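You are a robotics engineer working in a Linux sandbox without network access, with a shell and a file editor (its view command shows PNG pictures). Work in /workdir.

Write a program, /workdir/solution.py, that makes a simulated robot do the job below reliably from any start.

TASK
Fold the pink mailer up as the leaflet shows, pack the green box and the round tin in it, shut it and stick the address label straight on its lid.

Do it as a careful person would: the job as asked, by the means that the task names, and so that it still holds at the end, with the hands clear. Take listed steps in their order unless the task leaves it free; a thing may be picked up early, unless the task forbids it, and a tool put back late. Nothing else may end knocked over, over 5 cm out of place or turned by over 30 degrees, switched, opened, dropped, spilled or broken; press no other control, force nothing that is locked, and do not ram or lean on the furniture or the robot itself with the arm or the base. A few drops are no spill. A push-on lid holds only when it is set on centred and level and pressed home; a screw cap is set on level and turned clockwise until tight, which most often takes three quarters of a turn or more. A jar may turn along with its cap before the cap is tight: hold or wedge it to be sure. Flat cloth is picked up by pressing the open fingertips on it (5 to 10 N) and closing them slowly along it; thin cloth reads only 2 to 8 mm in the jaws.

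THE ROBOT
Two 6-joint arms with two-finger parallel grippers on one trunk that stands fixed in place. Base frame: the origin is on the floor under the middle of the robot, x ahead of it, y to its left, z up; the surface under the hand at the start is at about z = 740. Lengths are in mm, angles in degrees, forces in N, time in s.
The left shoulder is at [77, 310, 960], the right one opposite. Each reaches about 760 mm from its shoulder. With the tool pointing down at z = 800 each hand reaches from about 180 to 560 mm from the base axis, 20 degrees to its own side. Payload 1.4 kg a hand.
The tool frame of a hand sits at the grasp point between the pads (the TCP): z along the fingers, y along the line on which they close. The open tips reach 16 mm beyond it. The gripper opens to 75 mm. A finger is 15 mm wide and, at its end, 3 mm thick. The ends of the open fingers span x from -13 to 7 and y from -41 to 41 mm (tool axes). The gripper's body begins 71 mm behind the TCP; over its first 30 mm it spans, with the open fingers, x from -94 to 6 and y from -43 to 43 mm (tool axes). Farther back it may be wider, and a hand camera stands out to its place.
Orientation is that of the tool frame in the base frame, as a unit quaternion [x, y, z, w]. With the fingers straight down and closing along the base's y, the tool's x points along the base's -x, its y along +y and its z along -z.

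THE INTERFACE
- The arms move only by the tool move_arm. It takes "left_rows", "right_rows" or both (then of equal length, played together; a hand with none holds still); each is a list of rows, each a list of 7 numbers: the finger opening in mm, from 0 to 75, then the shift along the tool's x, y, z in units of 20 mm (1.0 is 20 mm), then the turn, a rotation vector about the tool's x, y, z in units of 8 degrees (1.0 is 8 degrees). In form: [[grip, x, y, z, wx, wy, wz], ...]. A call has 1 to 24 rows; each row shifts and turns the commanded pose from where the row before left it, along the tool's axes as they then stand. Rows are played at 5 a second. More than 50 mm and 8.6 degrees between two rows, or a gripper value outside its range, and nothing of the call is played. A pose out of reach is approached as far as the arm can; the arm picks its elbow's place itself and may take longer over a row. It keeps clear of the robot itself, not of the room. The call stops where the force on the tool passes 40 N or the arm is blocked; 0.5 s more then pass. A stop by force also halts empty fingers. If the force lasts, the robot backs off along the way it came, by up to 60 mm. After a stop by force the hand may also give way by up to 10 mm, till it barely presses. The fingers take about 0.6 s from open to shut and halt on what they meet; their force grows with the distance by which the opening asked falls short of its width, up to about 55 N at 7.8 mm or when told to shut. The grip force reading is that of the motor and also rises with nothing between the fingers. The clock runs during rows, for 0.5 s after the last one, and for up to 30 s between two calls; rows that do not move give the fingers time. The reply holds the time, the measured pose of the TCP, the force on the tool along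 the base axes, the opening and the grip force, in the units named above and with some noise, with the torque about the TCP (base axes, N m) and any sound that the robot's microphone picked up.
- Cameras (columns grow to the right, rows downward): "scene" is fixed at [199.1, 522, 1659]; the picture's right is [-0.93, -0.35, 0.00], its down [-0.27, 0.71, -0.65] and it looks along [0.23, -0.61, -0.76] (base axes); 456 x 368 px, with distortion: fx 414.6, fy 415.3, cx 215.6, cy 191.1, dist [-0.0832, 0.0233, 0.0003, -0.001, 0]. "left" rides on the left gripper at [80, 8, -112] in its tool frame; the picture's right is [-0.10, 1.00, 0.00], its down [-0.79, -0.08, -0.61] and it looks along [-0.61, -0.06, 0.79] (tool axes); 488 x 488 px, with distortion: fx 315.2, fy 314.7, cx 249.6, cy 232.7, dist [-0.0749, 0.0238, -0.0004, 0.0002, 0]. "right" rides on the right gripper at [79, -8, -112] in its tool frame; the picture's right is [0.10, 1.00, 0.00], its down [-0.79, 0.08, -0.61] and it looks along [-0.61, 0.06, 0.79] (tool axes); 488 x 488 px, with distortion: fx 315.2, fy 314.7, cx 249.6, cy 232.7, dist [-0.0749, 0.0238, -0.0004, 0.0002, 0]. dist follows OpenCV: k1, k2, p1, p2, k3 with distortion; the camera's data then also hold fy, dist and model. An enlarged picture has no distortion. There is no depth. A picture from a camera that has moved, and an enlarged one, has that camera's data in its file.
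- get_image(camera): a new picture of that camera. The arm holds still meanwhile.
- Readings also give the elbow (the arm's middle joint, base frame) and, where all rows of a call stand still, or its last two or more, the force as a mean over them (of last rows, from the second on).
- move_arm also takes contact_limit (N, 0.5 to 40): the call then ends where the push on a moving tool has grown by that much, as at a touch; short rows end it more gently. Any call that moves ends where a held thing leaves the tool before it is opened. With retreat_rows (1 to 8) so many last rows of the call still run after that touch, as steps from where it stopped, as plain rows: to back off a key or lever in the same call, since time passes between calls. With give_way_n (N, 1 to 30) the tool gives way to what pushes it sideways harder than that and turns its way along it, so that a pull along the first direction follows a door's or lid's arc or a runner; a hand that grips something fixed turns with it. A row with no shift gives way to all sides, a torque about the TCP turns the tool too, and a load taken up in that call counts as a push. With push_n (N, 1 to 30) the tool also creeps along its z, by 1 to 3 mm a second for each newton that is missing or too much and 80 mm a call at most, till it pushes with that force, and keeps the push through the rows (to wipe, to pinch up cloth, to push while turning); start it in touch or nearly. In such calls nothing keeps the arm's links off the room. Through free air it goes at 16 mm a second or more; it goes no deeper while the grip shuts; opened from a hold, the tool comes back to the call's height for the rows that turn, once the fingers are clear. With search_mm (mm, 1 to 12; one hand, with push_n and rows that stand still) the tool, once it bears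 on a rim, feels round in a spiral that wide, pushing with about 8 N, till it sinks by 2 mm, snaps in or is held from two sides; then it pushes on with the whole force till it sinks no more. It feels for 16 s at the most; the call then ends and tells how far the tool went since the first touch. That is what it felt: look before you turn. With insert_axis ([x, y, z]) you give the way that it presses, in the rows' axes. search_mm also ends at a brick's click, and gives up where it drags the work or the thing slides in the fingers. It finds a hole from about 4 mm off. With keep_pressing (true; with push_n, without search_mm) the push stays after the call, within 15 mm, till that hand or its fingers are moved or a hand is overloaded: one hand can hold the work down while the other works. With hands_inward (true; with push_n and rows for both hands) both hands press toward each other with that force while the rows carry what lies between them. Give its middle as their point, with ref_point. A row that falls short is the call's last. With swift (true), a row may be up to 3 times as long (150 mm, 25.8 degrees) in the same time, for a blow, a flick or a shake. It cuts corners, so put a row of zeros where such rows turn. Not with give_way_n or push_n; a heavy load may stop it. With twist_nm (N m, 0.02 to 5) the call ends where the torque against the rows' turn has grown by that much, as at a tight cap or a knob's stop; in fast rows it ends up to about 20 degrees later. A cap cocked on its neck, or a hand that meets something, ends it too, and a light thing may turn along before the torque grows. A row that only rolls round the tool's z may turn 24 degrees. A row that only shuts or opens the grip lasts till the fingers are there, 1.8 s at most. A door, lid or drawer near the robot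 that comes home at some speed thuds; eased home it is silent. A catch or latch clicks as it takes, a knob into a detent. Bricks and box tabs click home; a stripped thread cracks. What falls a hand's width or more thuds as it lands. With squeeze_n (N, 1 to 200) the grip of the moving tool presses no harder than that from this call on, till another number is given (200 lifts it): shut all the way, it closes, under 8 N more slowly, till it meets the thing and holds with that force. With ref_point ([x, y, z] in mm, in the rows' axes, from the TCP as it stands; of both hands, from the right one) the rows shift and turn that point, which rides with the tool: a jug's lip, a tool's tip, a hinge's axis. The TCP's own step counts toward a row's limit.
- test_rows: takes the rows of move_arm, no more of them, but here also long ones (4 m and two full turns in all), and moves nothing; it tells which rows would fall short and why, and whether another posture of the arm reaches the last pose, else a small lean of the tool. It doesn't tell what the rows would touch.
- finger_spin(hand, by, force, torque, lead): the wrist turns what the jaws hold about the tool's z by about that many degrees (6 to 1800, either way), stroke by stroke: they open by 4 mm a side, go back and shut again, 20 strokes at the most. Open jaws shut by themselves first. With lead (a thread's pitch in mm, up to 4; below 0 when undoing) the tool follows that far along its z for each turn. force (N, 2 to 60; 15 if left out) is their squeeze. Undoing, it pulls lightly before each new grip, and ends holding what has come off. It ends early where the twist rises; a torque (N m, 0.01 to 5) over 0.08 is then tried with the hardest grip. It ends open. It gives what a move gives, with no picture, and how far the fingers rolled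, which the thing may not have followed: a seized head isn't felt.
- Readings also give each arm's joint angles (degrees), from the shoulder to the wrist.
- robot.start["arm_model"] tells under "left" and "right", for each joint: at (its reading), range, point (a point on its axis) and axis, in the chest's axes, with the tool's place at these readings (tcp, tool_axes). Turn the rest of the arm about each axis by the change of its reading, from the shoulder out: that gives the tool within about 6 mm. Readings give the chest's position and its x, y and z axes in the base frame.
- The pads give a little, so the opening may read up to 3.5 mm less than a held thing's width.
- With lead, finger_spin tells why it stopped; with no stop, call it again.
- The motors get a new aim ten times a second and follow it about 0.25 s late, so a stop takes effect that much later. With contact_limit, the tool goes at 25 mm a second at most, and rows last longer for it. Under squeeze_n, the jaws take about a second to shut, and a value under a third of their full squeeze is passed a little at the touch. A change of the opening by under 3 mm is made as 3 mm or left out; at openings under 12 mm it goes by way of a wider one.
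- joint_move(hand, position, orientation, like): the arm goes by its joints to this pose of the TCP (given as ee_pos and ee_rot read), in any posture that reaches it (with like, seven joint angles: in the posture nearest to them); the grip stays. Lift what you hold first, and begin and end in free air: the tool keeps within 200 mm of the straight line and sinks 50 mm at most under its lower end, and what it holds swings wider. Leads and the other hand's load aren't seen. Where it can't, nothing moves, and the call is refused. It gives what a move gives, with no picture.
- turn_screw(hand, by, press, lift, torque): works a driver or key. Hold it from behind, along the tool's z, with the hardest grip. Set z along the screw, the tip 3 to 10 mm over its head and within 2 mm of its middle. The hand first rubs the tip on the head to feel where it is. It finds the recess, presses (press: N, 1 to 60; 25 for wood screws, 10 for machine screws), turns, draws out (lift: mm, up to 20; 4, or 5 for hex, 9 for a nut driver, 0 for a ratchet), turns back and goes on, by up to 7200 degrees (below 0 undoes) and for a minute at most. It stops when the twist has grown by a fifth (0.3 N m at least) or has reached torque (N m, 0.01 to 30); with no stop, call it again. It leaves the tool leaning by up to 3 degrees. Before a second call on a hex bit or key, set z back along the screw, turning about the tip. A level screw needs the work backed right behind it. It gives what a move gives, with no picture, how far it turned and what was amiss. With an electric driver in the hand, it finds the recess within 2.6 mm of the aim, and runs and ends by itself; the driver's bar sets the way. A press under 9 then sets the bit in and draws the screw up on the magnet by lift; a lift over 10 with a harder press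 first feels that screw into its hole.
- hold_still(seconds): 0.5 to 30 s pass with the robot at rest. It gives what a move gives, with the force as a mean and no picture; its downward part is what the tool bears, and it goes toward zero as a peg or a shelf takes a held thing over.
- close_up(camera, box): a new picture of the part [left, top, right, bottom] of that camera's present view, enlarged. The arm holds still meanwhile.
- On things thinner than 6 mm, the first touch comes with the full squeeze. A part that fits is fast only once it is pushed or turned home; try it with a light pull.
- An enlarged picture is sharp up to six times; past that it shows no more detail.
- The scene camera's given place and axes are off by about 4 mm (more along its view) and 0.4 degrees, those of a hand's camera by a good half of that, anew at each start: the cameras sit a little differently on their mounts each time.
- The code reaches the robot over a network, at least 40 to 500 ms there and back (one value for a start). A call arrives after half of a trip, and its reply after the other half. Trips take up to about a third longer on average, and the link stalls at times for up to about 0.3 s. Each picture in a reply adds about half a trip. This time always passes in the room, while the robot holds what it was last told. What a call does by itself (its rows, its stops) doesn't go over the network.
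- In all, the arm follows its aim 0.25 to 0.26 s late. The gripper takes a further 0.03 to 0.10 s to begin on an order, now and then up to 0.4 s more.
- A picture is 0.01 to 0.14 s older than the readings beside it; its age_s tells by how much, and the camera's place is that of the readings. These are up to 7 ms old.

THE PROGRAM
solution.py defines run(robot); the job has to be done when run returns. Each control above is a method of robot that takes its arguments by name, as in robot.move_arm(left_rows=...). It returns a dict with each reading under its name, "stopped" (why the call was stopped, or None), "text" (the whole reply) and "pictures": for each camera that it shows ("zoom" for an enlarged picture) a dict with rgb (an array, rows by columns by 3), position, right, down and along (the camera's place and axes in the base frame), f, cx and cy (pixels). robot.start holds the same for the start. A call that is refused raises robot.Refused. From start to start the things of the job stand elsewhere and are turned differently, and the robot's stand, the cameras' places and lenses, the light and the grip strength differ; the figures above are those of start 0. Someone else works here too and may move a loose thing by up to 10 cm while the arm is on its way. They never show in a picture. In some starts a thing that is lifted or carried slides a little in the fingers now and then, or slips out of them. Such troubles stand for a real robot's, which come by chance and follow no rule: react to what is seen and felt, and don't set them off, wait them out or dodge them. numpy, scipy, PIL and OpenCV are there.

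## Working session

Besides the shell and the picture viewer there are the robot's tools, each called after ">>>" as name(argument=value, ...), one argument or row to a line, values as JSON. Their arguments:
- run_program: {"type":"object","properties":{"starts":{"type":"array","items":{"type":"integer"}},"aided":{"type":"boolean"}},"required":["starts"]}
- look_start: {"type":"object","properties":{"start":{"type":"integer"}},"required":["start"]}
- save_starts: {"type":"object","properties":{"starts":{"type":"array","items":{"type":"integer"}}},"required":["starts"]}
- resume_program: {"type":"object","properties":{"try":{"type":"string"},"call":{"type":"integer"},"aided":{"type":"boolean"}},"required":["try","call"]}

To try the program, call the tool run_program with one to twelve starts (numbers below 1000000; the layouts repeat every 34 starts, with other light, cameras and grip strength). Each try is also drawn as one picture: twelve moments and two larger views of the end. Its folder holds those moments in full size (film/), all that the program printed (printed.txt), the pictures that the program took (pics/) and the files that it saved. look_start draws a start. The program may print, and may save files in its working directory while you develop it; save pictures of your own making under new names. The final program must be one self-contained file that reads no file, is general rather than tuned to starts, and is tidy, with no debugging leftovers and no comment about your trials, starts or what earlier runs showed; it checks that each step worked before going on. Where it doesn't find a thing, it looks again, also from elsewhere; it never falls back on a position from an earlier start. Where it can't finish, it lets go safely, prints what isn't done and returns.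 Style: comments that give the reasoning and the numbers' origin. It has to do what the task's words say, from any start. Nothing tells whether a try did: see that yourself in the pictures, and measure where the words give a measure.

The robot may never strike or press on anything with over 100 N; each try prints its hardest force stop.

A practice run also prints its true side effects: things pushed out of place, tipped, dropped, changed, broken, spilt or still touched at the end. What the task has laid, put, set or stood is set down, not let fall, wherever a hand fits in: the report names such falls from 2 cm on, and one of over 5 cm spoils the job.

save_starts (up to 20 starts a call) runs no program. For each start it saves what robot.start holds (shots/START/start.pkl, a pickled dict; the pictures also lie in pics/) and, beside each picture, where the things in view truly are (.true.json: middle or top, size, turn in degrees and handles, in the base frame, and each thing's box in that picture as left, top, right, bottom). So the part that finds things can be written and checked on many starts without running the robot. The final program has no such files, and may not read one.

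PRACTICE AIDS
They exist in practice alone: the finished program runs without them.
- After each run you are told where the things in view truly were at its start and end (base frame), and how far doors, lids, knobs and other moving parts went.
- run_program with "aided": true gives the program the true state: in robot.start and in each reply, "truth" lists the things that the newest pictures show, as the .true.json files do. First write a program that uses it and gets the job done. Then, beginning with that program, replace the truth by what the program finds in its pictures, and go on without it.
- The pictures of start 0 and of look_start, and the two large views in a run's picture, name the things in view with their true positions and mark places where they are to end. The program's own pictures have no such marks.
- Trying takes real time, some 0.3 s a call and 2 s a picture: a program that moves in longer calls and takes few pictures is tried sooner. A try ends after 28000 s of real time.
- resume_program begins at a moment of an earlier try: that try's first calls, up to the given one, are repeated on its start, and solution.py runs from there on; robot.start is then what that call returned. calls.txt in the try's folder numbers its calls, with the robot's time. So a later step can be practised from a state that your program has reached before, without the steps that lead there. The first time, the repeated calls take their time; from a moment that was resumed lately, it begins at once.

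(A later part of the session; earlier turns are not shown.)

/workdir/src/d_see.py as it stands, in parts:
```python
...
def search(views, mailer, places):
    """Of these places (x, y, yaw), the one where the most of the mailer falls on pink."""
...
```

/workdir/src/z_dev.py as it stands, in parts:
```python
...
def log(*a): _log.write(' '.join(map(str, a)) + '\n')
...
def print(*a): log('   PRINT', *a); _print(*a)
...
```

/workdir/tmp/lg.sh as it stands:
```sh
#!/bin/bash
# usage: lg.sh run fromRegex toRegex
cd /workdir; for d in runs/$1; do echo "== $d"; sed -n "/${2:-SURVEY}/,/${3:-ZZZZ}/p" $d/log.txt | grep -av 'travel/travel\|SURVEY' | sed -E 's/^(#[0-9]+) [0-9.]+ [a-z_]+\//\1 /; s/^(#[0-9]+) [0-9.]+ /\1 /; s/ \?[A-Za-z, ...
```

```bash
cd /workdir; cat > tmp/bend.py <<'E'
import glob,re,sys,numpy as np
num=lambda s:np.array(s.split(),float)
for f in sorted(glob.glob('runs/*/log.txt')):
    if int(f[5:8])<int(sys.argv[1]): continue
    L=open(f,errors='ignore').read().split('\n')
    for i,l in enumerate(L):
        m=re.search(r'bend_side/grasp ([RL])4 at \[(.*?)\] d \[(.*?)\]',l)
        if not m: continue
        S=m[1]; s=1 if S=='L' else -1; at,d=num(m[2]),num(m[3])
        look=[x for x in L[:i] if 'LOOK' in x][-1]; e=re.search(r'err \[(.*?)\]',look); e=num(e[1]) if e else np.zeros(3)
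        hold=[x for x in L[i-5:i] if re.search(r'bend_side [RL]6 ',x)]; hd=num(re.search(r' d \[(.*?)\]',hold[-1])[1]) if hold else np.zeros(3)
        h0=[x for x in L[:i] if re.search(r'(carry|hold_front) [RL][25] ',x)][-1]; h0=num(re.search(r' d \[(.*?)\]',h0)[1])
        nxt=L[i+1]; d2=re.search(r' d \[(.*?)\].*F \[(.*?)\].* w (\S+)',nxt)
        res=[x for x in L[i:] if re.search(f' {S}[ti]=',x.split('?')[0].split('tilt')[-1])]
        res=' '.join(re.findall(f'{S}[oti]=-?\\d+',res[0].split('tilt')[-1].split('?')[0])) if res else ''
        print(f[5:17],S,'along %.1f'%((s*d[1]+d[2])*.707),'err v %.0f yaw %.0f'%(s*e[1],e[2]),'holder dv %.1f'%(s*(hd-h0)[1]),'then',d2 and (d2[1],d2[3]),res)
E
python3 tmp/bend.py 99
```

```text
101_start243 R along 0.9 err v -1 yaw 0 holder dv 0.7 then ('-2.2  3.2  2.8', '2.3') Ro=42 Rt=9 Ri=13
101_start252 R along 0.3 err v -2 yaw -1 holder dv 1.0 then ('-1.   0.2 -0.4', '2.4') Ro=43 Rt=22 Ri=1
101_start252 L along 1.4 err v 0 yaw -0 holder dv 0.6 then ('-0.2 -4.5  4.4', '2.4') Lt=71
101_start264 R along -0.8 err v -0 yaw 0 holder dv 1.1 then ('-0.9  0.  -1.4', '2.3') Ro=42 Rt=22 Ri=1
101_start264 L along -0.7 err v -0 yaw 1 holder dv 0.0 then ('-1.9 -3.5  1.8', '2.3') Lt=83 Li=96
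101_start268 R along -0.7 err v -0 yaw 1 holder dv 2.1 then ('-2.9  3.3  0.3', '2.3') Ro=42 Rt=23 Ri=1
101_start268 L along -1.5 err v -1 yaw 1 holder dv -0.5 then ('-1.7 -2.6  0.8', '2.5') Lt=80
105_start274 R along -0.1 err v -1 yaw 0 holder dv 2.0 then (' 1.9  1.  -0.7', '2.4') Ro=42 Rt=22 Ri=1
105_start274 L along 0.6 err v -1 yaw 1 holder dv -0.3 then (' 2.4 18.3  2.2', '2.4') Lt=28 Li=1
105_start274 L along 89.4 err v -1 yaw -0 holder dv 69.3 then None Lt=28 Li=1
105_start274 L along 90.0 err v 0 yaw -0 holder dv 76.2 then None Li=1
105_start277 R along -0.9 err v -1 yaw 0 holder dv -0.4 then ('-3.   1.4  0.3', '2.6') Ro=43 Rt=22 Ri=1
105_start277 L along 0.5 err v 1 yaw 0 holder dv -2.7 then (' 0.  13.   2.3', '2.6') Lt=25 Li=2
105_start277 L along 3.0 err v 1 yaw -0 holder dv 3.3 then None Lt=25 Li=2
105_start277 L along 3.4 err v 0 yaw -1 holder dv 0.6 then None Lt=25 Li=2
105_start281 R along 3.3 err v 0 yaw -0 holder dv 0.8 then ('3.  3.2 4.7', '2.2') Ro=44 Rt=9 Ri=11
105_start287 R along 0.7 err v 0 yaw -0 holder dv 0.1 then ('-0.5  5.1  2.8', '2.4') Ro=42 Rt=6 Ri=15
105_start287 L along -0.1 err v -1 yaw 1 holder dv -0.2 then ('-1.1  7.2  0.8', '2.4') Lt=4 Li=1
105_start291 R along 2.2 err v -3 yaw 0 holder dv -2.3 then ('4.5 0.5 3.4', '2.5') Ro=42 Rt=21 Ri=1
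105_start299 R along 1.5 err v 0 yaw -0 holder dv 2.0 then ('0.6 3.8 3. ', '2.4') Ro=42 Rt=24
105_start299 L along -0.2 err v -2 yaw 1 holder dv -0.3 then ('0.5 2.5 1. ', '2.5') Lo=51 Lt=12 Li=-1
105_start303 R along -0.8 err v -1 yaw 0 holder dv 2.0 then ('-0.5  0.1 -1.5', '2.5') Ro=43 Rt=21 Ri=1
105_start303 L along -0.1 err v -1 yaw -0 holder dv 2.9 then (' 0.6 -1.2  1.6', '2.5') Lt=82
106_start306 R along 0.0 err v 2 yaw -0 holder dv -0.6 then ('1.1 3.1 1.4', '2.5') Ro=42 Rt=23 Ri=1
106_start308 R along -1.1 err v 0 yaw 0 holder dv -0.3 then ('-0.7  2.2 -0.3', '2.4') Ro=42 Rt=22 Ri=1
106_start308 L along -0.8 err v -2 yaw 1 holder dv -0.6 then (' 0.2 -0.9  2.3', '2.5') Lt=81
106_start310 R along 0.1 err v 1 yaw -1 holder dv -0.1 then ('-0.5 -0.2 -1.5', '2.3') Ro=42 Rt=22 Ri=1
106_start310 L along -0.7 err v -2 yaw -0 holder dv -1.1 then (' 1.1 -2.2  0.7', '2.3') Lt=82
106_start311 R along 1.8 err v -1 yaw -0 holder dv 1.5 then None Rt=60 Ri=1
106_start311 R along 0.0 err v -1 yaw -0 holder dv -1.6 then None Ro=1 Rt=65 Ri=1
106_start312 R along 1.5 err v 1 yaw -0 holder dv -1.7 then ('1.2 0.2 1.4', '2.5') Ro=42 Rt=23 Ri=1
106_start315 R along 1.8 err v 1 yaw -1 holder dv -0.8 then ('-2.5  6.9  5.6', '2.2') Ro=42 Rt=1 Ri=22
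106_start316 R along 0.6 err v -2 yaw -0 holder dv -0.1 then ('-1.   3.5  1.9', '2.3') Ro=42 Rt=24
106_start316 L along 0.1 err v -1 yaw 1 holder dv -1.5 then (' 0.4 -1.   0.5', '2.5') Lt=83
106_start321 R along 0.1 err v 1 yaw 0 holder dv 0.7 then ('-0.5  5.6  1. ', '2.4') Ro=42 Rt=25
106_start321 L along -1.6 err v -3 yaw 1 holder dv 1.5 then ('2.5 1.5 0. ', '2.6') Lt=80
106_start325 R along 0.5 err v -2 yaw 1 holder dv 2.9 then ('-1.3  0.7 -0.9', '2.3') Ro=43 Rt=23 Ri=1
106_start325 L along -0.4 err v 1 yaw 1 holder dv -0.6 then ('-1.5 -2.   0.7', '2.5') Lt=81
106_start333 R along 1.7 err v 0 yaw -0 holder dv 0.1 then ('1.9 4.1 4.5', '2.2') Ro=43 Rt=7 Ri=15
106_start336 R along 1.7 err v -1 yaw 1 holder dv 2.8 then ('0.8 0.8 0.5', '2.5') Ro=42 Rt=23 Ri=1
106_start336 L along -0.8 err v -0 yaw 1 holder dv 1.9 then ('-1.  -1.6  1. ', '2.5') Lt=82
106_start339 R along 2.1 err v 2 yaw -0 holder dv 0.4 then ('-2.3  3.3  3.9', '2.3') Ro=43 Rt=1 Ri=20
```

```bash
cd /workdir; W=210 tmp/lg.sh "106*336" 'ck8 ' 'ZZZ' | head -34; W=200 tmp/lg.sh "106*325" 'ck1 ' 'ck3 ' | sed -n '19,42p'
```

```text
== runs/106_start336
#382 ===== ck8 @380 packing the green box
 PLAN [366.3 -21.1 2.7] -> [366.3 -21.1 2.7] cost 0 () 0.0s
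#386 LOOK l sup 0.86 err [0 -1 1] {} moved [2 1 0] true [367.9 -19.6 2.5] tilt 0 lid=-1 tuck=-1 Lo=90 Lt=82 Li=98 Lw=-16 Rfe=90 Ro=90 Rt=81 Ri=98 | 0.1s
 INSIDE green box False
#390 FIND green box [481.6 104.4 749 ] -80.8 0.87 true [484 104.4 -81.5 749 ]
 GRIP green box [0 0 -10] (np.float64(0.0), np.float64(74.68502163152766))
#394 FIND green box [481.8 105.1 749 ] -80.8 0.75 true [484 104.4 -81.5 749 ]
 SLIDE green box [481.8 105.1 756 ] [-166.8 94.9 0 ] [0.3 -0.8 -10 ]
#396 slide L2 at [120.6 119.5 23.8] d [-1 1.4 -2.2] r [0.3 0.4 0.1] F [-1.8 1.5 0.4] w 22.0 
#397 slide L4 at [120.6 117.8 18.5] d [-1 -0.3 2.5] r [0.1 0.5 0.1] F [2.3 -1.1 6.1] w 22.0 
#398 slide L15 at [-27.4 217.3 20.5] d [18.4 -10.1 4.5] r [-2.2 -3.3 -0.2] F [4.2 -3.7 4 ] w 22.0 
#399 slide L4 at [-23.2 217 72.1] d [4.1 -0.3 1.6] r [-0.1 -0.5 0.1] F [1.3 0.4 -2.3] w 22.0 
#401 FIND green box [327 193.8 749 ] -82.3 1.0 true [327.8 194.7 -82.5 749 ]
 GRIP green box [0 0 -10] (np.float64(0.0), np.float64(0.0))
 GRIP green box [0 0 -10] (np.float64(0.0), np.float64(0.0))
 ! stopped in row 5 (left hand): the force on the tool passed its limit at 52 N 
#404 pick_up L5 at [-39.9 227.5 78.5] d [-12.4 11.4 74.5] r [-0.4 3.6 -0.1] F [1.2 1.3 1.5] w 67.0 stopped in row 5 (left hand): the force on the tool passed its limit at 52 N 
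 PRINT packing the green box: stopped in row 5 (left hand): the force on the tool passed its limit at 52 N 
#408 LOOK l sup 0.78 err [0 -1 0] {lid: 7, tuck: -9, Lw: 13} moved [-41 -1 34] true [326.9 -21.3 37.5] tilt 0 B=91 tuck=-1 Lfe=90 Lbe=90 Lo=90 Lt=82 Li=97 Lw=-12 Rfe=90 Rt=81 | 1.3s
 PLAN [326.9 -22 37.6] -> [326.9 -22 37.6] cost 10 () 0.0s
#411 LOOK l sup 0.91 err [-2 -2 0] {} moved [0 1 0] true [326.9 -21.3 37.5] tilt 0 tuck=-1 Lbe=90 Lo=90 Lt=82 Lw=-12 Rfe=90 Ro=90 Rt=81 | 0.1s
 INSIDE green box False
#413 FIND green box [327.7 195 749 ] -81.7 0.86 true [327.8 194.7 -82.5 749 ]
 GRIP green box [0 0 -10] (np.float64(0.0), np.float64(1.2478325380796138))
 GRIP green box [0 0 -10] (np.float64(0.0), np.float64(1.2478325380796138))
 GRIP green box [0 0 -10] (np.float64(0.0), np.float64(1.2478325380796138))
#416 pick_up L5 at [135.1 173.6 1.7] d [0.2 2.4 -2.3] r [0.5 0.7 0.5] F [-0.5 0 0.7] w 67.0 
#417 grasp L4 at [135.3 172 1.3] d [0.4 0.8 -2.7] r [0.1 0.1 0.2] F [0.3 1 0.1] w 41.2 g 13 
#418 pick_up L3 at [135.5 171.2 72.8] d [0.6 0 -1.2] r [0.1 0.2 0.1] F [-2.2 4.1 -0.9] w 41.2 g 14 
#420 put_in L7 at [2.8 1.1 7 ] d [0.8 1.1 0 ] r [0.2 0.1 0.1] F [0.5 0 0.1] w 41.2 g 13 
#421 put_in L5 at [2 1.4 30.9] d [0 1.4 -1.1] r [0.1 -0.2 0 ] F [1.6 6.3 -1.4] w 56.2 
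#422 put_in L4 at [-27.7 2.8 9.7] d [0.3 2.8 -0.3] r [0 -0.1 0.1] F [0.2 -0.8 1.9] w 0.0 
#423 put_in L3 at [9.7 -1.8 11.9] d [6.7 -1.8 1.9] r [0 -1.4 0.1] F [-0.8 -5.7 -0.7] w 0.0 
#131 raise_front R5 at [9.7 -30.9 25.7] d [16.4 4.1 -3.1] r [0.4 -4 0.6] F [2.5 0.9 9.7] w 36.1 
#133 >> [398.5 84.2 35.4] tilt 0 F=143 B=65 Lfe=-19 Lw=6 Rfe=-19
#134 raise_front R16 at [-49.8 -34.2 92.3] d [1.2 0.8 1.2] r [0 -0.3 -0.1] F [0.3 -0.2 -0.6] w 43.7 
#135 let_go L15 at [20.1 112.4 76.9] d [-1.9 0.8 -0.8] r [0.1 0.4 -0.1] F [-0.9 -1.4 -3.4] w 39.4 
#138 LOOK r sup 0.92 err [0 3 1] {tuck: -9} moved [8 -3 6] true [398.5 83.2 35.4] tilt 0 F=85 B=65 tuck=1 Lfe=-7 Lw=6 | 0.3s
#138 ===== ck2 @136 folding the left ears in
 PLAN [398.7 85.9 36.2] -> [320 45.5 0 ] cost 60 () 0.6s
 PLAN [398.7 85.9 36.2] -> [400 84.5 5 ] cost 3 ('green box', 'tin') 0.5s
#141 FIND green box [405.9 283.9 749 ] -2.2 0.83 true [405.7 280.2 176.4 749 ]
 SLIDE green box [405.9 283.9 756 ] [-115.9 91.1 0 ] [0.3 -0.8 -10 ]
#143 slide L2 at [122.1 157.6 24.1] d [-0.7 2.2 -1.9] r [0.3 0.2 0.1] F [0.1 -0.6 2.3] w 22.2 
#144 slide L4 at [122.2 157.1 19.2] d [-0.6 1.7 3.2] r [0.3 0 0.1] F [0.7 -1.5 9.5] w 22.1 
#145 slide L12 at [98.1 292.1 20.9] d [17.2 -13 4.9] r [-2.7 -3.5 -0.7] F [1 -3.7 8.6] w 22.0 
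#146 slide L4 at [98.3 291.7 70.6] d [0.2 -0.4 -0.4] r [-0.1 0 0.4] F [-0.1 -0.7 -2.8] w 22.2 
#148 FIND green box [306.9 375.2 749 ] -3.0 0.81 true [307.7 373.2 176.4 749 ]
 PLAN [398.7 85.9 36.2] -> [354 75 -12] cost 8 () 0.6s
#150 hold_front R4 at [-58.3 -44.2 38.5] d [0.5 0.8 1.4] r [0 -0.1 0.1] F [4.5 -2.2 0.7] w 29.8 
#151 hold_front R5 at [-65.1 -51.7 19.6] d [-9.8 -6.7 -17.7] r [-2.5 2.1 0 ] F [-2.3 -0.1 -0.4] w 0.0 
 PRINT folding the left ears in: the front wall is not in the jaws
#152 let_go R8 at [-56.3 -98.8 111.1] d [1 -0.2 -0.7] r [0 -0.3 0.2] F [-1.5 1.1 -1.3] w 36.0 
#156 LOOK l sup 0.44 err [-9 -2 1] {F: 14, Lo: 22, Ro: 40, Rt: 49} moved [12 -12 16] true [410.4 74.1 52.4] tilt 50 F=85 Lfe=-7 Lw=6 Rfe=-7 | 5.3s
#159 LOOK l sup 0.57 err [-9 -13 1] {F: 19, Lfe: 6, Lo: 8, Rfe: 7, Ro: 24} moved [12 -12 16] true [410.4 74.1 52.4] tilt 50 F=85 Lfe=-7 Rfe=-7 | 9.8s
#162 LOOK l sup 0.55 err [-10 -13 1] {F: 14, Lfe: 7, Ro: 17, Rt: 14} moved [12 -12 16] true [410.4 74.1 52.4] tilt 50 F=85 Lfe=-7 Lw=6 Rfe=-7 | 16.6s
 PLAN [400.2 61.1 53.2] -> [340 25.5 8 ] cost 475 () 0.7s
```

```bash
cd /workdir; cat src/j_planner.py
```

```text
# ---------------------------------------------------------------------------- choosing places

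LOOSE = ("green box", "tin")


def level(places):
    """Origins on the table and yaws of places (x, y, yaw)."""
    return np.concatenate([places[..., :2], np.full(places.shape[:-1] + (1,), TABLE)], -1), places[..., 2]


def balls(points, radius):
    return np.concatenate([points, np.full(points.shape[:-1] + (1,), radius)], -1)


class Planner(Worker):
    """Finds where the work can be done. Costs are squares of what is missing of a margin: 100 means
    that a joint is at its stop, or that the arm touches something."""

    def strain(self, side, at, skip=()):
        """The cost of a way point, or of a stack of them."""
        arm = self.hands.arm[side]
        q = arm.solve(at.tip, at.R, rounds=1)
        aims = q + np.multiply.outer([0, 0.5, 1] if at.push.any() else [0], arm.lead(q, at.push, at.twist))
        return (shortfall(arm.margin(aims).min(0), 10) ** 2
                + shortfall(body_gap(arm.chain(aims)).min(0), 15) ** 2 / 4
                + shortfall(self.bench.gap(arm_at(arm.real(q), at.grip), skip), 20) ** 2 / 4)

    def cost_here(self, needs, skip=()):
        return sum(self.strain(side, at.into(side, self.mailer.origin, self.mailer.yaw), skip) for side, at in needs)

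    def outline(self, places):
        """Points of the mailer's rim if it stood at these places."""
        origins, yaws = level(places)
        rim = (self.mailer.points("rim")[::4] - self.mailer.origin) @ self.mailer.R
        return balls(rim @ inverse(rz(yaws)) + origins[..., None, :], 0)

    def place_costs(self, places, needs, skip):
        """`needs` lists (hand, way point) for the work to come."""
        here, (origins, yaws) = self.mailer.place, level(places)
        cost = sum(self.strain(side, at.into(side, origins, yaws), skip) for side, at in needs)
        # On its way the mailer comes no nearer to anything than it is now, or than 12 mm.
        wanted = min(self.bench.gap(self.outline(here), skip), 12)
        for share, gap in ((0.3, wanted), (0.65, wanted), (1, 12)):
            cost += shortfall(self.bench.gap(self.outline(here + share * (places - here)), skip), gap) ** 2 / 2
        # The base must have the table under it.
        cost += shortfall(places[:, 0] - 54 * cosd(yaws) - 88 * np.abs(sind(yaws)), self.bench.edge + 5) ** 2 / 4
        # The flat blank can only be dragged, which hardly turns it.
        cost += (10 if self.mailer.folds["back"] < 30 else 0.1) * np.abs(yaws - here[2])
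        return cost + 0.04 * norm(places[:, :2] - here[:2]) + (yaws / 12) ** 2

    def best_place(self, needs, skip=()):
        """The place for the mailer and its cost; it stays where it is unless a move gains something."""
        here = self.mailer.place
        staying = self.place_costs(here[None], needs, skip)[0]
        if staying < 15:
            return here, staying
        coarse = grid(np.arange(260, 440, 30), np.arange(-150, 226, 37.5), np.r_[-24:25:12, here[2]])
        found = [(staying - 12, 0, here)]
        for place in coarse[self.place_costs(coarse, needs, skip).argsort()[:3]]:
            for reach, swing in ((20, 8), (8, 3), (4, 2)):
                places = around(place, reach, reach, swing, swing)
                costs = self.place_costs(places, needs, skip)
                place = places[costs.argmin()]
            found.append((costs.min(), len(found), place))
        cost, moved, place = min(found)
        return place, cost if moved else staying

    def room(self, place, needs):
        """Spheres that fill what the mailer and the hands take up for this work."""
        here = self.mailer.place
        hands = [at.into(side, *level(place)) for side, at in needs]
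        return np.vstack([self.outline(here + share * (place - here)) for share in (0.3, 0.65, 1)]
                         + [hand_at(at.tip - TIP * at.R[:, 2], at.R, at.grip) for at in hands])

    def best_slide(self, name, room):
        """How the left hand best slides a loose thing to where it is in easy reach and out of `room`:
        its fingertips' pose on top of the thing, and the shift."""
        block, shoulder = self.bench.blocks[name], self.hands.arm["left"].points[0]
        top = block.at(0, 0, block.size[2] / 2 - 2)
        shifts = np.c_[grid(np.arange(240, 560, 25), np.arange(100, 520, 25)), np.full(13 * 17, top[2])] - top
        body = balls(block.centre + np.outer([-0.5, 0, 0.5], rz(block.yaw)[:, 0]) * (block.size[0] - block.size[1]), 24)
        out = norm((top + shifts - shoulder)[:, :2])  # the hand's camera sees the table from 240 mm out
        cost = 0.03 * norm(shifts) + (out - out.clip(240, 440)) ** 2 / 25
        cost += shortfall(top[0] + shifts[:, 0], self.bench.edge + 70) ** 2 / 4
        for share in np.linspace(0.2, 1, 5):
            moved = body + balls(share * shifts, 0)[:, None]
            for gap, now in ((self.bench.gap(moved, [name]), self.bench.gap(body, [name])), (self.mailer.gap(moved), self.mailer.gap(body))):
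                cost += shortfall(gap, 25 if share == 1 else min(now, 10)) ** 2 / 2
        cost += shortfall(sphere_gap(moved, room), 45) ** 2 / 8
        best = None
        for az, pitch in grid([110, 145, 180, 215], [5, 22, 40]):
            at = At(top, held(az, pitch), 22, (0, 0, -5))
            total = cost + self.strain("left", at, [name]) + self.strain("left", at.but(tip=top + shifts, R=np.tile(at.R, (len(shifts), 1, 1))), [name])
            if best is None or total.min() < best[0]:
                best = total.min(), at, shifts[total.argmin()]
        return best[1:]

    def best_grip(self, name):
        """The left hand's best pose for gripping a loose thing, its pitch, and its cost."""
        block = self.bench.blocks[name]
        bearings, pitches = ((block.yaw + vec(0, 180), [0, 10, 20, 30]) if name == "green box" else (np.arange(60, 271, 15), [20]))
        ways = grid(bearings, pitches)
        at = At(np.tile([*block.centre[:2], TABLE + 4], (len(ways), 1)), held(*ways.T), 66)
        cost = self.strain("left", at, [name]) + self.strain("left", at.but(tip=at.tip + 70 * UP), [name]) + 0.2 * ways[:, 1]
        cost += shortfall(self.mailer.gap(hand_at(at.tip - TIP * at.R[..., 2], at.R, at.grip)), 10) ** 2
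        k = cost.argmin()
        return At(at.tip[k], at.R[k], at.grip), ways[k, 1], cost[k]
```

```bash
cd /workdir && wc -l src/*.py && cat src/k_job.py | head -330
```

```text
   215 src/a_core.py
    79 src/b_shape.py
   144 src/c_model.py
   212 src/d_see.py
   164 src/e_hands.py
    27 src/f_calibrate.py
   121 src/g_bench.py
   182 src/h_ways.py
   170 src/i_worker.py
   109 src/j_planner.py
   762 src/k_job.py
   204 src/z_dev.py
  2389 total


# ---------------------------------------------------------------------------- the job

def overbent(back):
    return on_lid(back, 0, press=4, bend=np.interp(back, [70, 140], [180, 340]))


def at_ease(angle):
    """The lid held at this angle with its own crease giving 20 degrees: then nothing pushes the base along."""
    return on_lid(angle - 20, 0, angle)


def back_needs(side, back):
    down, leaning = pinch(20, 3)
    holds = [on_base("back", 18)] + ([down.off(0, 0, 45), down, leaning[-1]] if back < 10 else [])
    work = [under_lid(max(back, 12), 0, 142, 14), under_lid(max(back, 12)), under_lid(max(back, 45)), on_lid(79, 0, 85)]
    return [(OTHER[side], at) for at in holds] + [(side, at) for at in work]


def overbend_needs(side, angle):
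    return [(OTHER[side], on_base("lid", 14))] + [(side, at) for at in (at_ease(angle), overbent(100), overbent(140))]


def pressing_front(force):
    at = before_front(136, 0)
    return touch(at.tip - at.grip / 2 * at.R[:, 1], at.R, at.grip, -1, force * along(-65))


def front_needs(side):
    holds = [on_lid(62, 0).off(0, 0, 36), on_lid(62, 0), on_base("front", 22)]
    work = [before_front(30, 0).off(-28, 0, 0, out=out) for out in (50, 0)] + [before_front(90, 5), pressing_front(14)]
    return [(OTHER[side], at) for at in holds] + [(side, at) for at in work]


EARS = {"back ear": 155, "front ear": 140}  # the front ears are bent somewhat already, by the front wall's overbending


def ear_needs(side, mailer):
    work = [at for ear, most in EARS.items() for at in way_behind(ear, mailer, 0)[1:] + [behind_flap(ear, mailer, most, 2)]]
    return [(OTHER[side], on_front(0, 5))] + [(side, at) for at in work]


ROLLED = {"outer": 90, "top": 82, "inner": 97, "back ear": 89, "front ear": 89, "front": 88, "back": 89}
UNDER_FLAP = under_side(11, 121, 24, 48, 56, pitch=15)


def beside_lid(back, lid):
    """The way in from the side to the leaning lid."""
    astride = on_lid(back, 60, lid).but(R=held(90, 45, -2)).off(8, 0, 0)
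    return [astride.off(0, 80, 25), astride]


def side_needs(side, first):
    work = [UNDER_FLAP.off(0, 38, 4), UNDER_FLAP, on_side(28, 70, 0, 4), on_side(90, 0, 0, -3, 21), ROLL_UP[1], ROLL_UP[-1], ROLL_IN[3], on_roll(21, 0, 12)]
    holds = beside_lid(68, 68) + [on_lid(back, 0, press=7) for back in (80, 92)]
    holds, work = (holds, work) if first else ([], work + [before_wing(-28), before_wing(50)])
    return [(OTHER[side], at) for at in holds + [on_front(0, 5)]] + [(side, at) for at in work]


def in_box(name, z, grip, pitch):
    """The green box goes in across the middle and is pushed back; the tin goes in before it."""
    return At((2, 0, z), held(90, pitch, 6), grip) if name == "green box" else At((-18, 0, z), held(180, pitch), grip)


def pack_needs():
    return [("left", in_box(name, z, 60, pitch)) for name, pitch in zip(LOOSE, (0, 20)) for z in (5, 100)]


def on_top(u, v, z=0.0, press=0.0, grip=26):
    return At((u, v, LID_TOP + z), held(90, 6), grip, (0, 0, -press))


def over_lid(depth, z, grip, lean=60):
    """The hand that holds the label; where the label first touches, it slides some 6 mm on."""
    return at_label(depth - 5, LID_TOP + z, grip, lean)


LID_TOP = 58.5
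TUCK_PITCH = {"left": 30, "right": 15}  # the left hand only holds the tuck, and reaches farther when tipped


def shut_needs():
    wings = way_behind("wing", None, 0)[1:] + [behind_flap("wing", None, 152, 3)]
    right = [on_tuck(74, 0, 6, 1), SHUTTING[0][-1], SHUTTING[2][-1], SHUTTING[-1][-1], over_lid(12, 3, 0), over_lid(-24, 16, 12)]
    both = [(side, at) for side in SIDES for at in wings + [on_tuck(0, 0, 6, pitch=TUCK_PITCH[side])]]
    return both + [("right", at) for at in right] + [("left", on_top(18, 0, press=8))]


class Job(Planner):
    TRIES = 4

    def __init__(self, robot):
        super().__init__(robot)
        self.holds = dict.fromkeys(SIDES)
        self.worked, self.locked = set(), set()  # creases bent since the last look, and those that can move no more
        self.packed, self.pressed, self.view = set(), False, None

    def at(self, side, at):
        return at.into(side, self.mailer.origin, self.mailer.yaw)

    def move(self, side, way, speed=120, **options):
        """Plays a way that is given for the left hand in the mailer's axes."""
        self.go(side, [self.at(side, at) for at in way], speed, **options)

    def reach(self, side, way, speed=120, **options):
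        """Like move, but from wherever the hand is."""
        self.travel(side, self.at(side, way[0]))
        self.move(side, way[1:], speed, **options)

    def fold(self, side, name):
        return self.mailer.folds[name if name in PANELS else f"{side} {name}"]

    def expect(self, side, folds, locked=False):
        folds = {name if name in PANELS else f"{side} {name}": angle for name, angle in folds.items()}
        self.mailer = self.mailer.folded(folds)
        (self.locked if locked else self.worked).update(folds)

    def measure(self, views):
        """A crease just bent may be at any angle. So may those that a passing hand can brush, but a change
        there needs stronger evidence. The others are only measured anew, unless they are still flat."""
        gains = {name: np.inf for name, angle in self.mailer.folds.items() if angle}
        gains |= dict.fromkeys(("back", "lid", "left wing", "right wing"), 20) | dict.fromkeys(self.worked, 6)
        fixed = self.locked | ({"front"} & set(self.holds.values()))
        hanging = "lid" in self.holds.values() and self.mailer.folds["back"] < 82
        return recognise(views, self.mailer, 6 if hanging else 0.5, {name: gains[name] for name in PANELS if name in gains.keys() - fixed})

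    def look(self, side, az=125):
        """Finds the mailer and its folds anew; if the picture does not bear them out, also from elsewhere."""
        views = []
        for az, pitch, distance in ((az, 15, 400), (az + (45 if az < 140 else -45), 8, 440), (110, 25, 480)):
            self.face(side, self.mailer.at(20, 0, 30), az, pitch, distance=distance)
            views.append(self.hands.view(side))
            state = self.measure(views)
            if state.support > 0.65:
                break
        if state.support < 0.4:
            raise Failed("the mailer cannot be made out")
        self.mailer, self.worked, self.view = state.placed(*state.place), set(), views[-1]
        # Someone may have moved a loose thing, or the mailer may have pushed it.
        masks = colour_masks(self.view, self.table[side])
        for name in set(LOOSE) & set(self.bench.blocks):
            block = spot(self.view, masks, name)
            if block and block.misfit < 1.5 and 15 < norm(block.centre - self.bench.blocks[name].centre) < 130:
                self.bench.note(name, block)
        return self.view

    # ------------------------------------------------------------------------ holding

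    def grasp(self, side, squeeze=200):
        """Shuts the jaws, which takes its time under a limited squeeze. Gives the width of what they hold."""
        for _ in range(4):
            self.go(side, [self.hands.goal[side].but(grip=0)] * 4, squeeze_n=squeeze)
            if self.hands.reply[side + "_grip_force"] > min(squeeze / 2, 20) or self.hands.width(side) < 0.5:
                break
        return self.hands.width(side)

    def let_go(self, side):
        if self.holds[side]:
            here = self.hands.goal[side]
            wide = here.grip if here.grip > 20 else 36
            leaving = [here.off(0, 0, 10, out=20, grip=wide), here.off(0, 0, 15, out=80, grip=wide)]
            if self.holds[side] == "tuck":
                leaving = [here.off(*self.mailer.R @ [0, 62 * SIGN[side], 18], grip=wide)]
            self.go(side, [here.off(), here.off(grip=wide)] + leaving, squeeze_n=200)
            self.holds[side] = None

    def hold_base(self, side, at):
        self.let_go(side)
        self.reach(side, [at.off(0, 0, 25, out=50), at.off(0, 0, 14)])
        self.holds[side] = "base"
        self.move(side, [at.off(0, 0, -1), at], 40)

    def hold_front(self, side):
        if self.holds[side] != "front":
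            self.let_go(side)
            angle = min(self.fold(side, "front"), 90) - 2
            self.reach(side, [on_front(30, 0, angle).off(out=75), on_front(30, 0, angle)])
            self.holds[side] = "front"
            self.move(side, [on_front(20, 0, angle), on_front(0, 0, angle), on_front(0, 5), on_front(0, 5)], squeeze_n=200)
            self.expect(side, {"front": 88})
            if not 0.8 < self.hands.width(side) < 5:
                raise Failed("the front wall is not in the jaws")

    def hold_lid(self, side):
        """Takes the lid from the side, and draws it to 80 degrees."""
        self.let_go(side)
        back = min(self.fold(side, "back"), 84)
        self.reach(side, beside_lid(back, back + self.fold(side, "lid")))
        self.holds[side] = "lid"
        self.move(side, [on_lid(back / 2 + 40, 30).but(R=held(90, 45, -8))] + [on_lid(80, 0)] * 2, squeeze_n=200)
        if not 0.8 < self.hands.width(side) < 5:
            raise Failed("the lid is not in the jaws")

    def hold_tuck(self, side):
        if self.holds[side] != "tuck":
            self.let_go(side)
            holding = on_tuck(0, 0, 6, pitch=TUCK_PITCH[side])
            astride = At((self.mailer.spot("tuck", 251, 26) - self.mailer.origin) @ self.mailer.R, holding.R, 40)
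            self.reach(side, [astride.off(0, 62, 14), astride])
            self.holds[side] = "tuck"
            self.move(side, [astride.but(grip=0)] * 3 + [holding], squeeze_n=200)
            self.expect(side, {"lid": 90 - self.fold(side, "back"), "tuck": 0})
            if not 0.8 < self.hands.width(side) < 5:
                raise Failed("the tuck flap is not in the jaws")

    def stand_by(self, side):
        """Takes a hand out of the other one's way."""
        self.let_go(side)
        if SIGN[side] * (self.hands.goal[side].tip - self.mailer.origin) @ self.mailer.R[:, 1] < 190:
            self.face(side, self.mailer.at(0, SIGN[side] * 160, 0), 120, 15)

    # ------------------------------------------------------------------------ making room

    def find(self, name):
        """Looks at a thing from near by, and all round the bench if it is not where it was seen last."""
        side, last = "right" if name == "label" else "left", self.bench.blocks.get(name)
        targets = [(vec(x, SIGN[side] * y, TABLE), 170) for x, y in ((470, 260), (600, 200), (330, 300), (560, 380), (450, 100), (380, 450))]
        targets = ([(last.centre, 170), (last.centre, 100)] if last else []) + targets
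        for _ in range(12):
            if not targets:
                break
            target, az = targets.pop(0)
            self.face(side, target, az, 12, distance=330)
            view = self.hands.view(side)
            block = spot(view, colour_masks(view, self.table[side]), name)
            if block and (block.misfit < 1.5 or last and norm(block.centre - last.centre) < 130):
                self.bench.note(name, block)
                if norm(block.centre - target) < 40:
                    return block
                targets.insert(0, (block.centre, az))
        raise Failed(f"the {name} is nowhere to be seen")

    def slide(self, name, room):
        if any(self.holds.values()):
            self.recover()
        self.stand_by("right")
        block = self.find(name)
        at, shift = self.best_slide(name, room)
        self.travel("left", at.off(0, 0, 40))
        self.go("left", [at.off(0, 0, 10)])
        self.go("left", [at.off(), at], 40)
        # The soft arm trails by about a centimetre under the thing's friction.
        shift = shift + 8 * unit(shift)
        self.go("left", [at.but(tip=at.tip + shift)], 70)
        here = self.hands.pose("left")[0]
        self.go("left", [at.but(tip=here).off(0, 0, 8), at.but(tip=here).off(0, 0, 50)])
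        block.centre[:2] = here[:2]
        return self.find(name)

    def choose(self, options, first=None, favourite=None):
        """Of several ways to do a piece of work, {hand: needs}, the best one and the place for it;
        `first` tells what each needs where the mailer is now. Loose things in the way are slid aside."""
        def best(skip):
            plans = [(side, *self.best_place(needs, skip)) for side, needs in options.items()]
            return min([(cost + self.cost_here(first[side] if first else [], skip) + 20 * (favourite == OTHER[side]), side, place)
                        for side, place, cost in plans])

        for _ in range(3):
            cost, side, place = best(())
            if cost < 40:
                break
            freed, other, there = best(LOOSE)
            if freed > cost - 25:
                break
            room = self.room(there, options[other])
            self.slide(min((name for name in LOOSE if name in self.bench.blocks), key=lambda name: self.bench.blocks[name].gap(room)), room)
        return side, place

    def lay_out(self):
        """Gives the hand that is to lift the lid. If neither can where the blank lies, it is dragged.
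        The fingertips slip on it a little, so that may take several goes."""
        for _ in range(4):
            options = {side: back_needs(side, self.fold(side, "back")) for side in SIDES}
            cost, side = min((self.cost_here(needs), side) for side, needs in options.items())
            if cost < 45:
                break
            hold = on_base("back", 10)
            side, place = self.choose(options, {side: [(OTHER[side], hold)] for side in SIDES})
            if norm(place - self.mailer.place) > 1:
                holder = OTHER[side]
                self.stand_by(side)
                self.hold_base(holder, hold)
                start, goal = self.at(holder, hold), hold.into(holder, *level(place))
                drag = 2 * unit(goal.tip - start.tip)
                self.go(holder, [start.but(push=start.push + drag)])
                self.haul(holder, goal.but(push=goal.push + drag), 60, 5)
                self.mailer = self.mailer.placed(*(0.85 * place + 0.15 * self.mailer.place))
                self.let_go(holder)
                self.look(holder)
        return side

    def shift(self, side, hold, place):
        """Moves the mailer, which the hand holds in this way, just clear of the table. Tells whether it did."""
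        if norm(place - self.mailer.place) < 1:
            return False
        self.move(side, [hold.off(0, 0, 2)])
        self.mailer = self.mailer.placed(*place)
        self.move(side, [hold.off(0, 0, 2)] * 3, 80)
        return True

    def carry(self, side, needs):
        """The hand takes the front wall, and carries the mailer to where the work can be done."""
        other, taking = OTHER[side], [on_front(30).off(out=75), on_front(0)]
        cost = {hand: self.cost_here([(hand, at) for at in taking], LOOSE) for hand in SIDES}
        # If the mailer lies badly for this hand, the other one brings it.
        helpers = [other] if self.holds[side] != "front" and cost[side] > cost[other] + 150 else []
        place = self.choose({side: needs + [(hand, on_front(0)) for hand in helpers]})[1]
        for hand in helpers + [side]:
            self.stand_by(OTHER[hand])
            self.hold_front(hand)
            if self.shift(hand, on_front(0), place):
                self.move(hand, [on_front(0, 5)])

    # ------------------------------------------------------------------------ folding

    def pinch_up(self, side):
        """The bite holds only if the outer fingertip stands right on the table, so the hand's tilt is varied."""
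        for tilt in (1.2, 0, 2.5, -1, 4):
            down, leaning = pinch(20, tilt)
            self.reach(side, [down.off(0, 0, 45), down.off(0, 0, 28)], squeeze_n=200)
            self.move(side, [down.off(0, 0, 14)], 40)
            self.holds[side] = "edge"
            self.move(side, [down.off(0, 0, 2), down], 40)
            self.move(side, [down.but(grip=grip) for grip in (68, 62, 62)])
            self.move(side, leaning, 40)
            self.peek()
            if self.hands.reply[side + "_grip_force"] > 2:
                return
            self.let_go(side)
```

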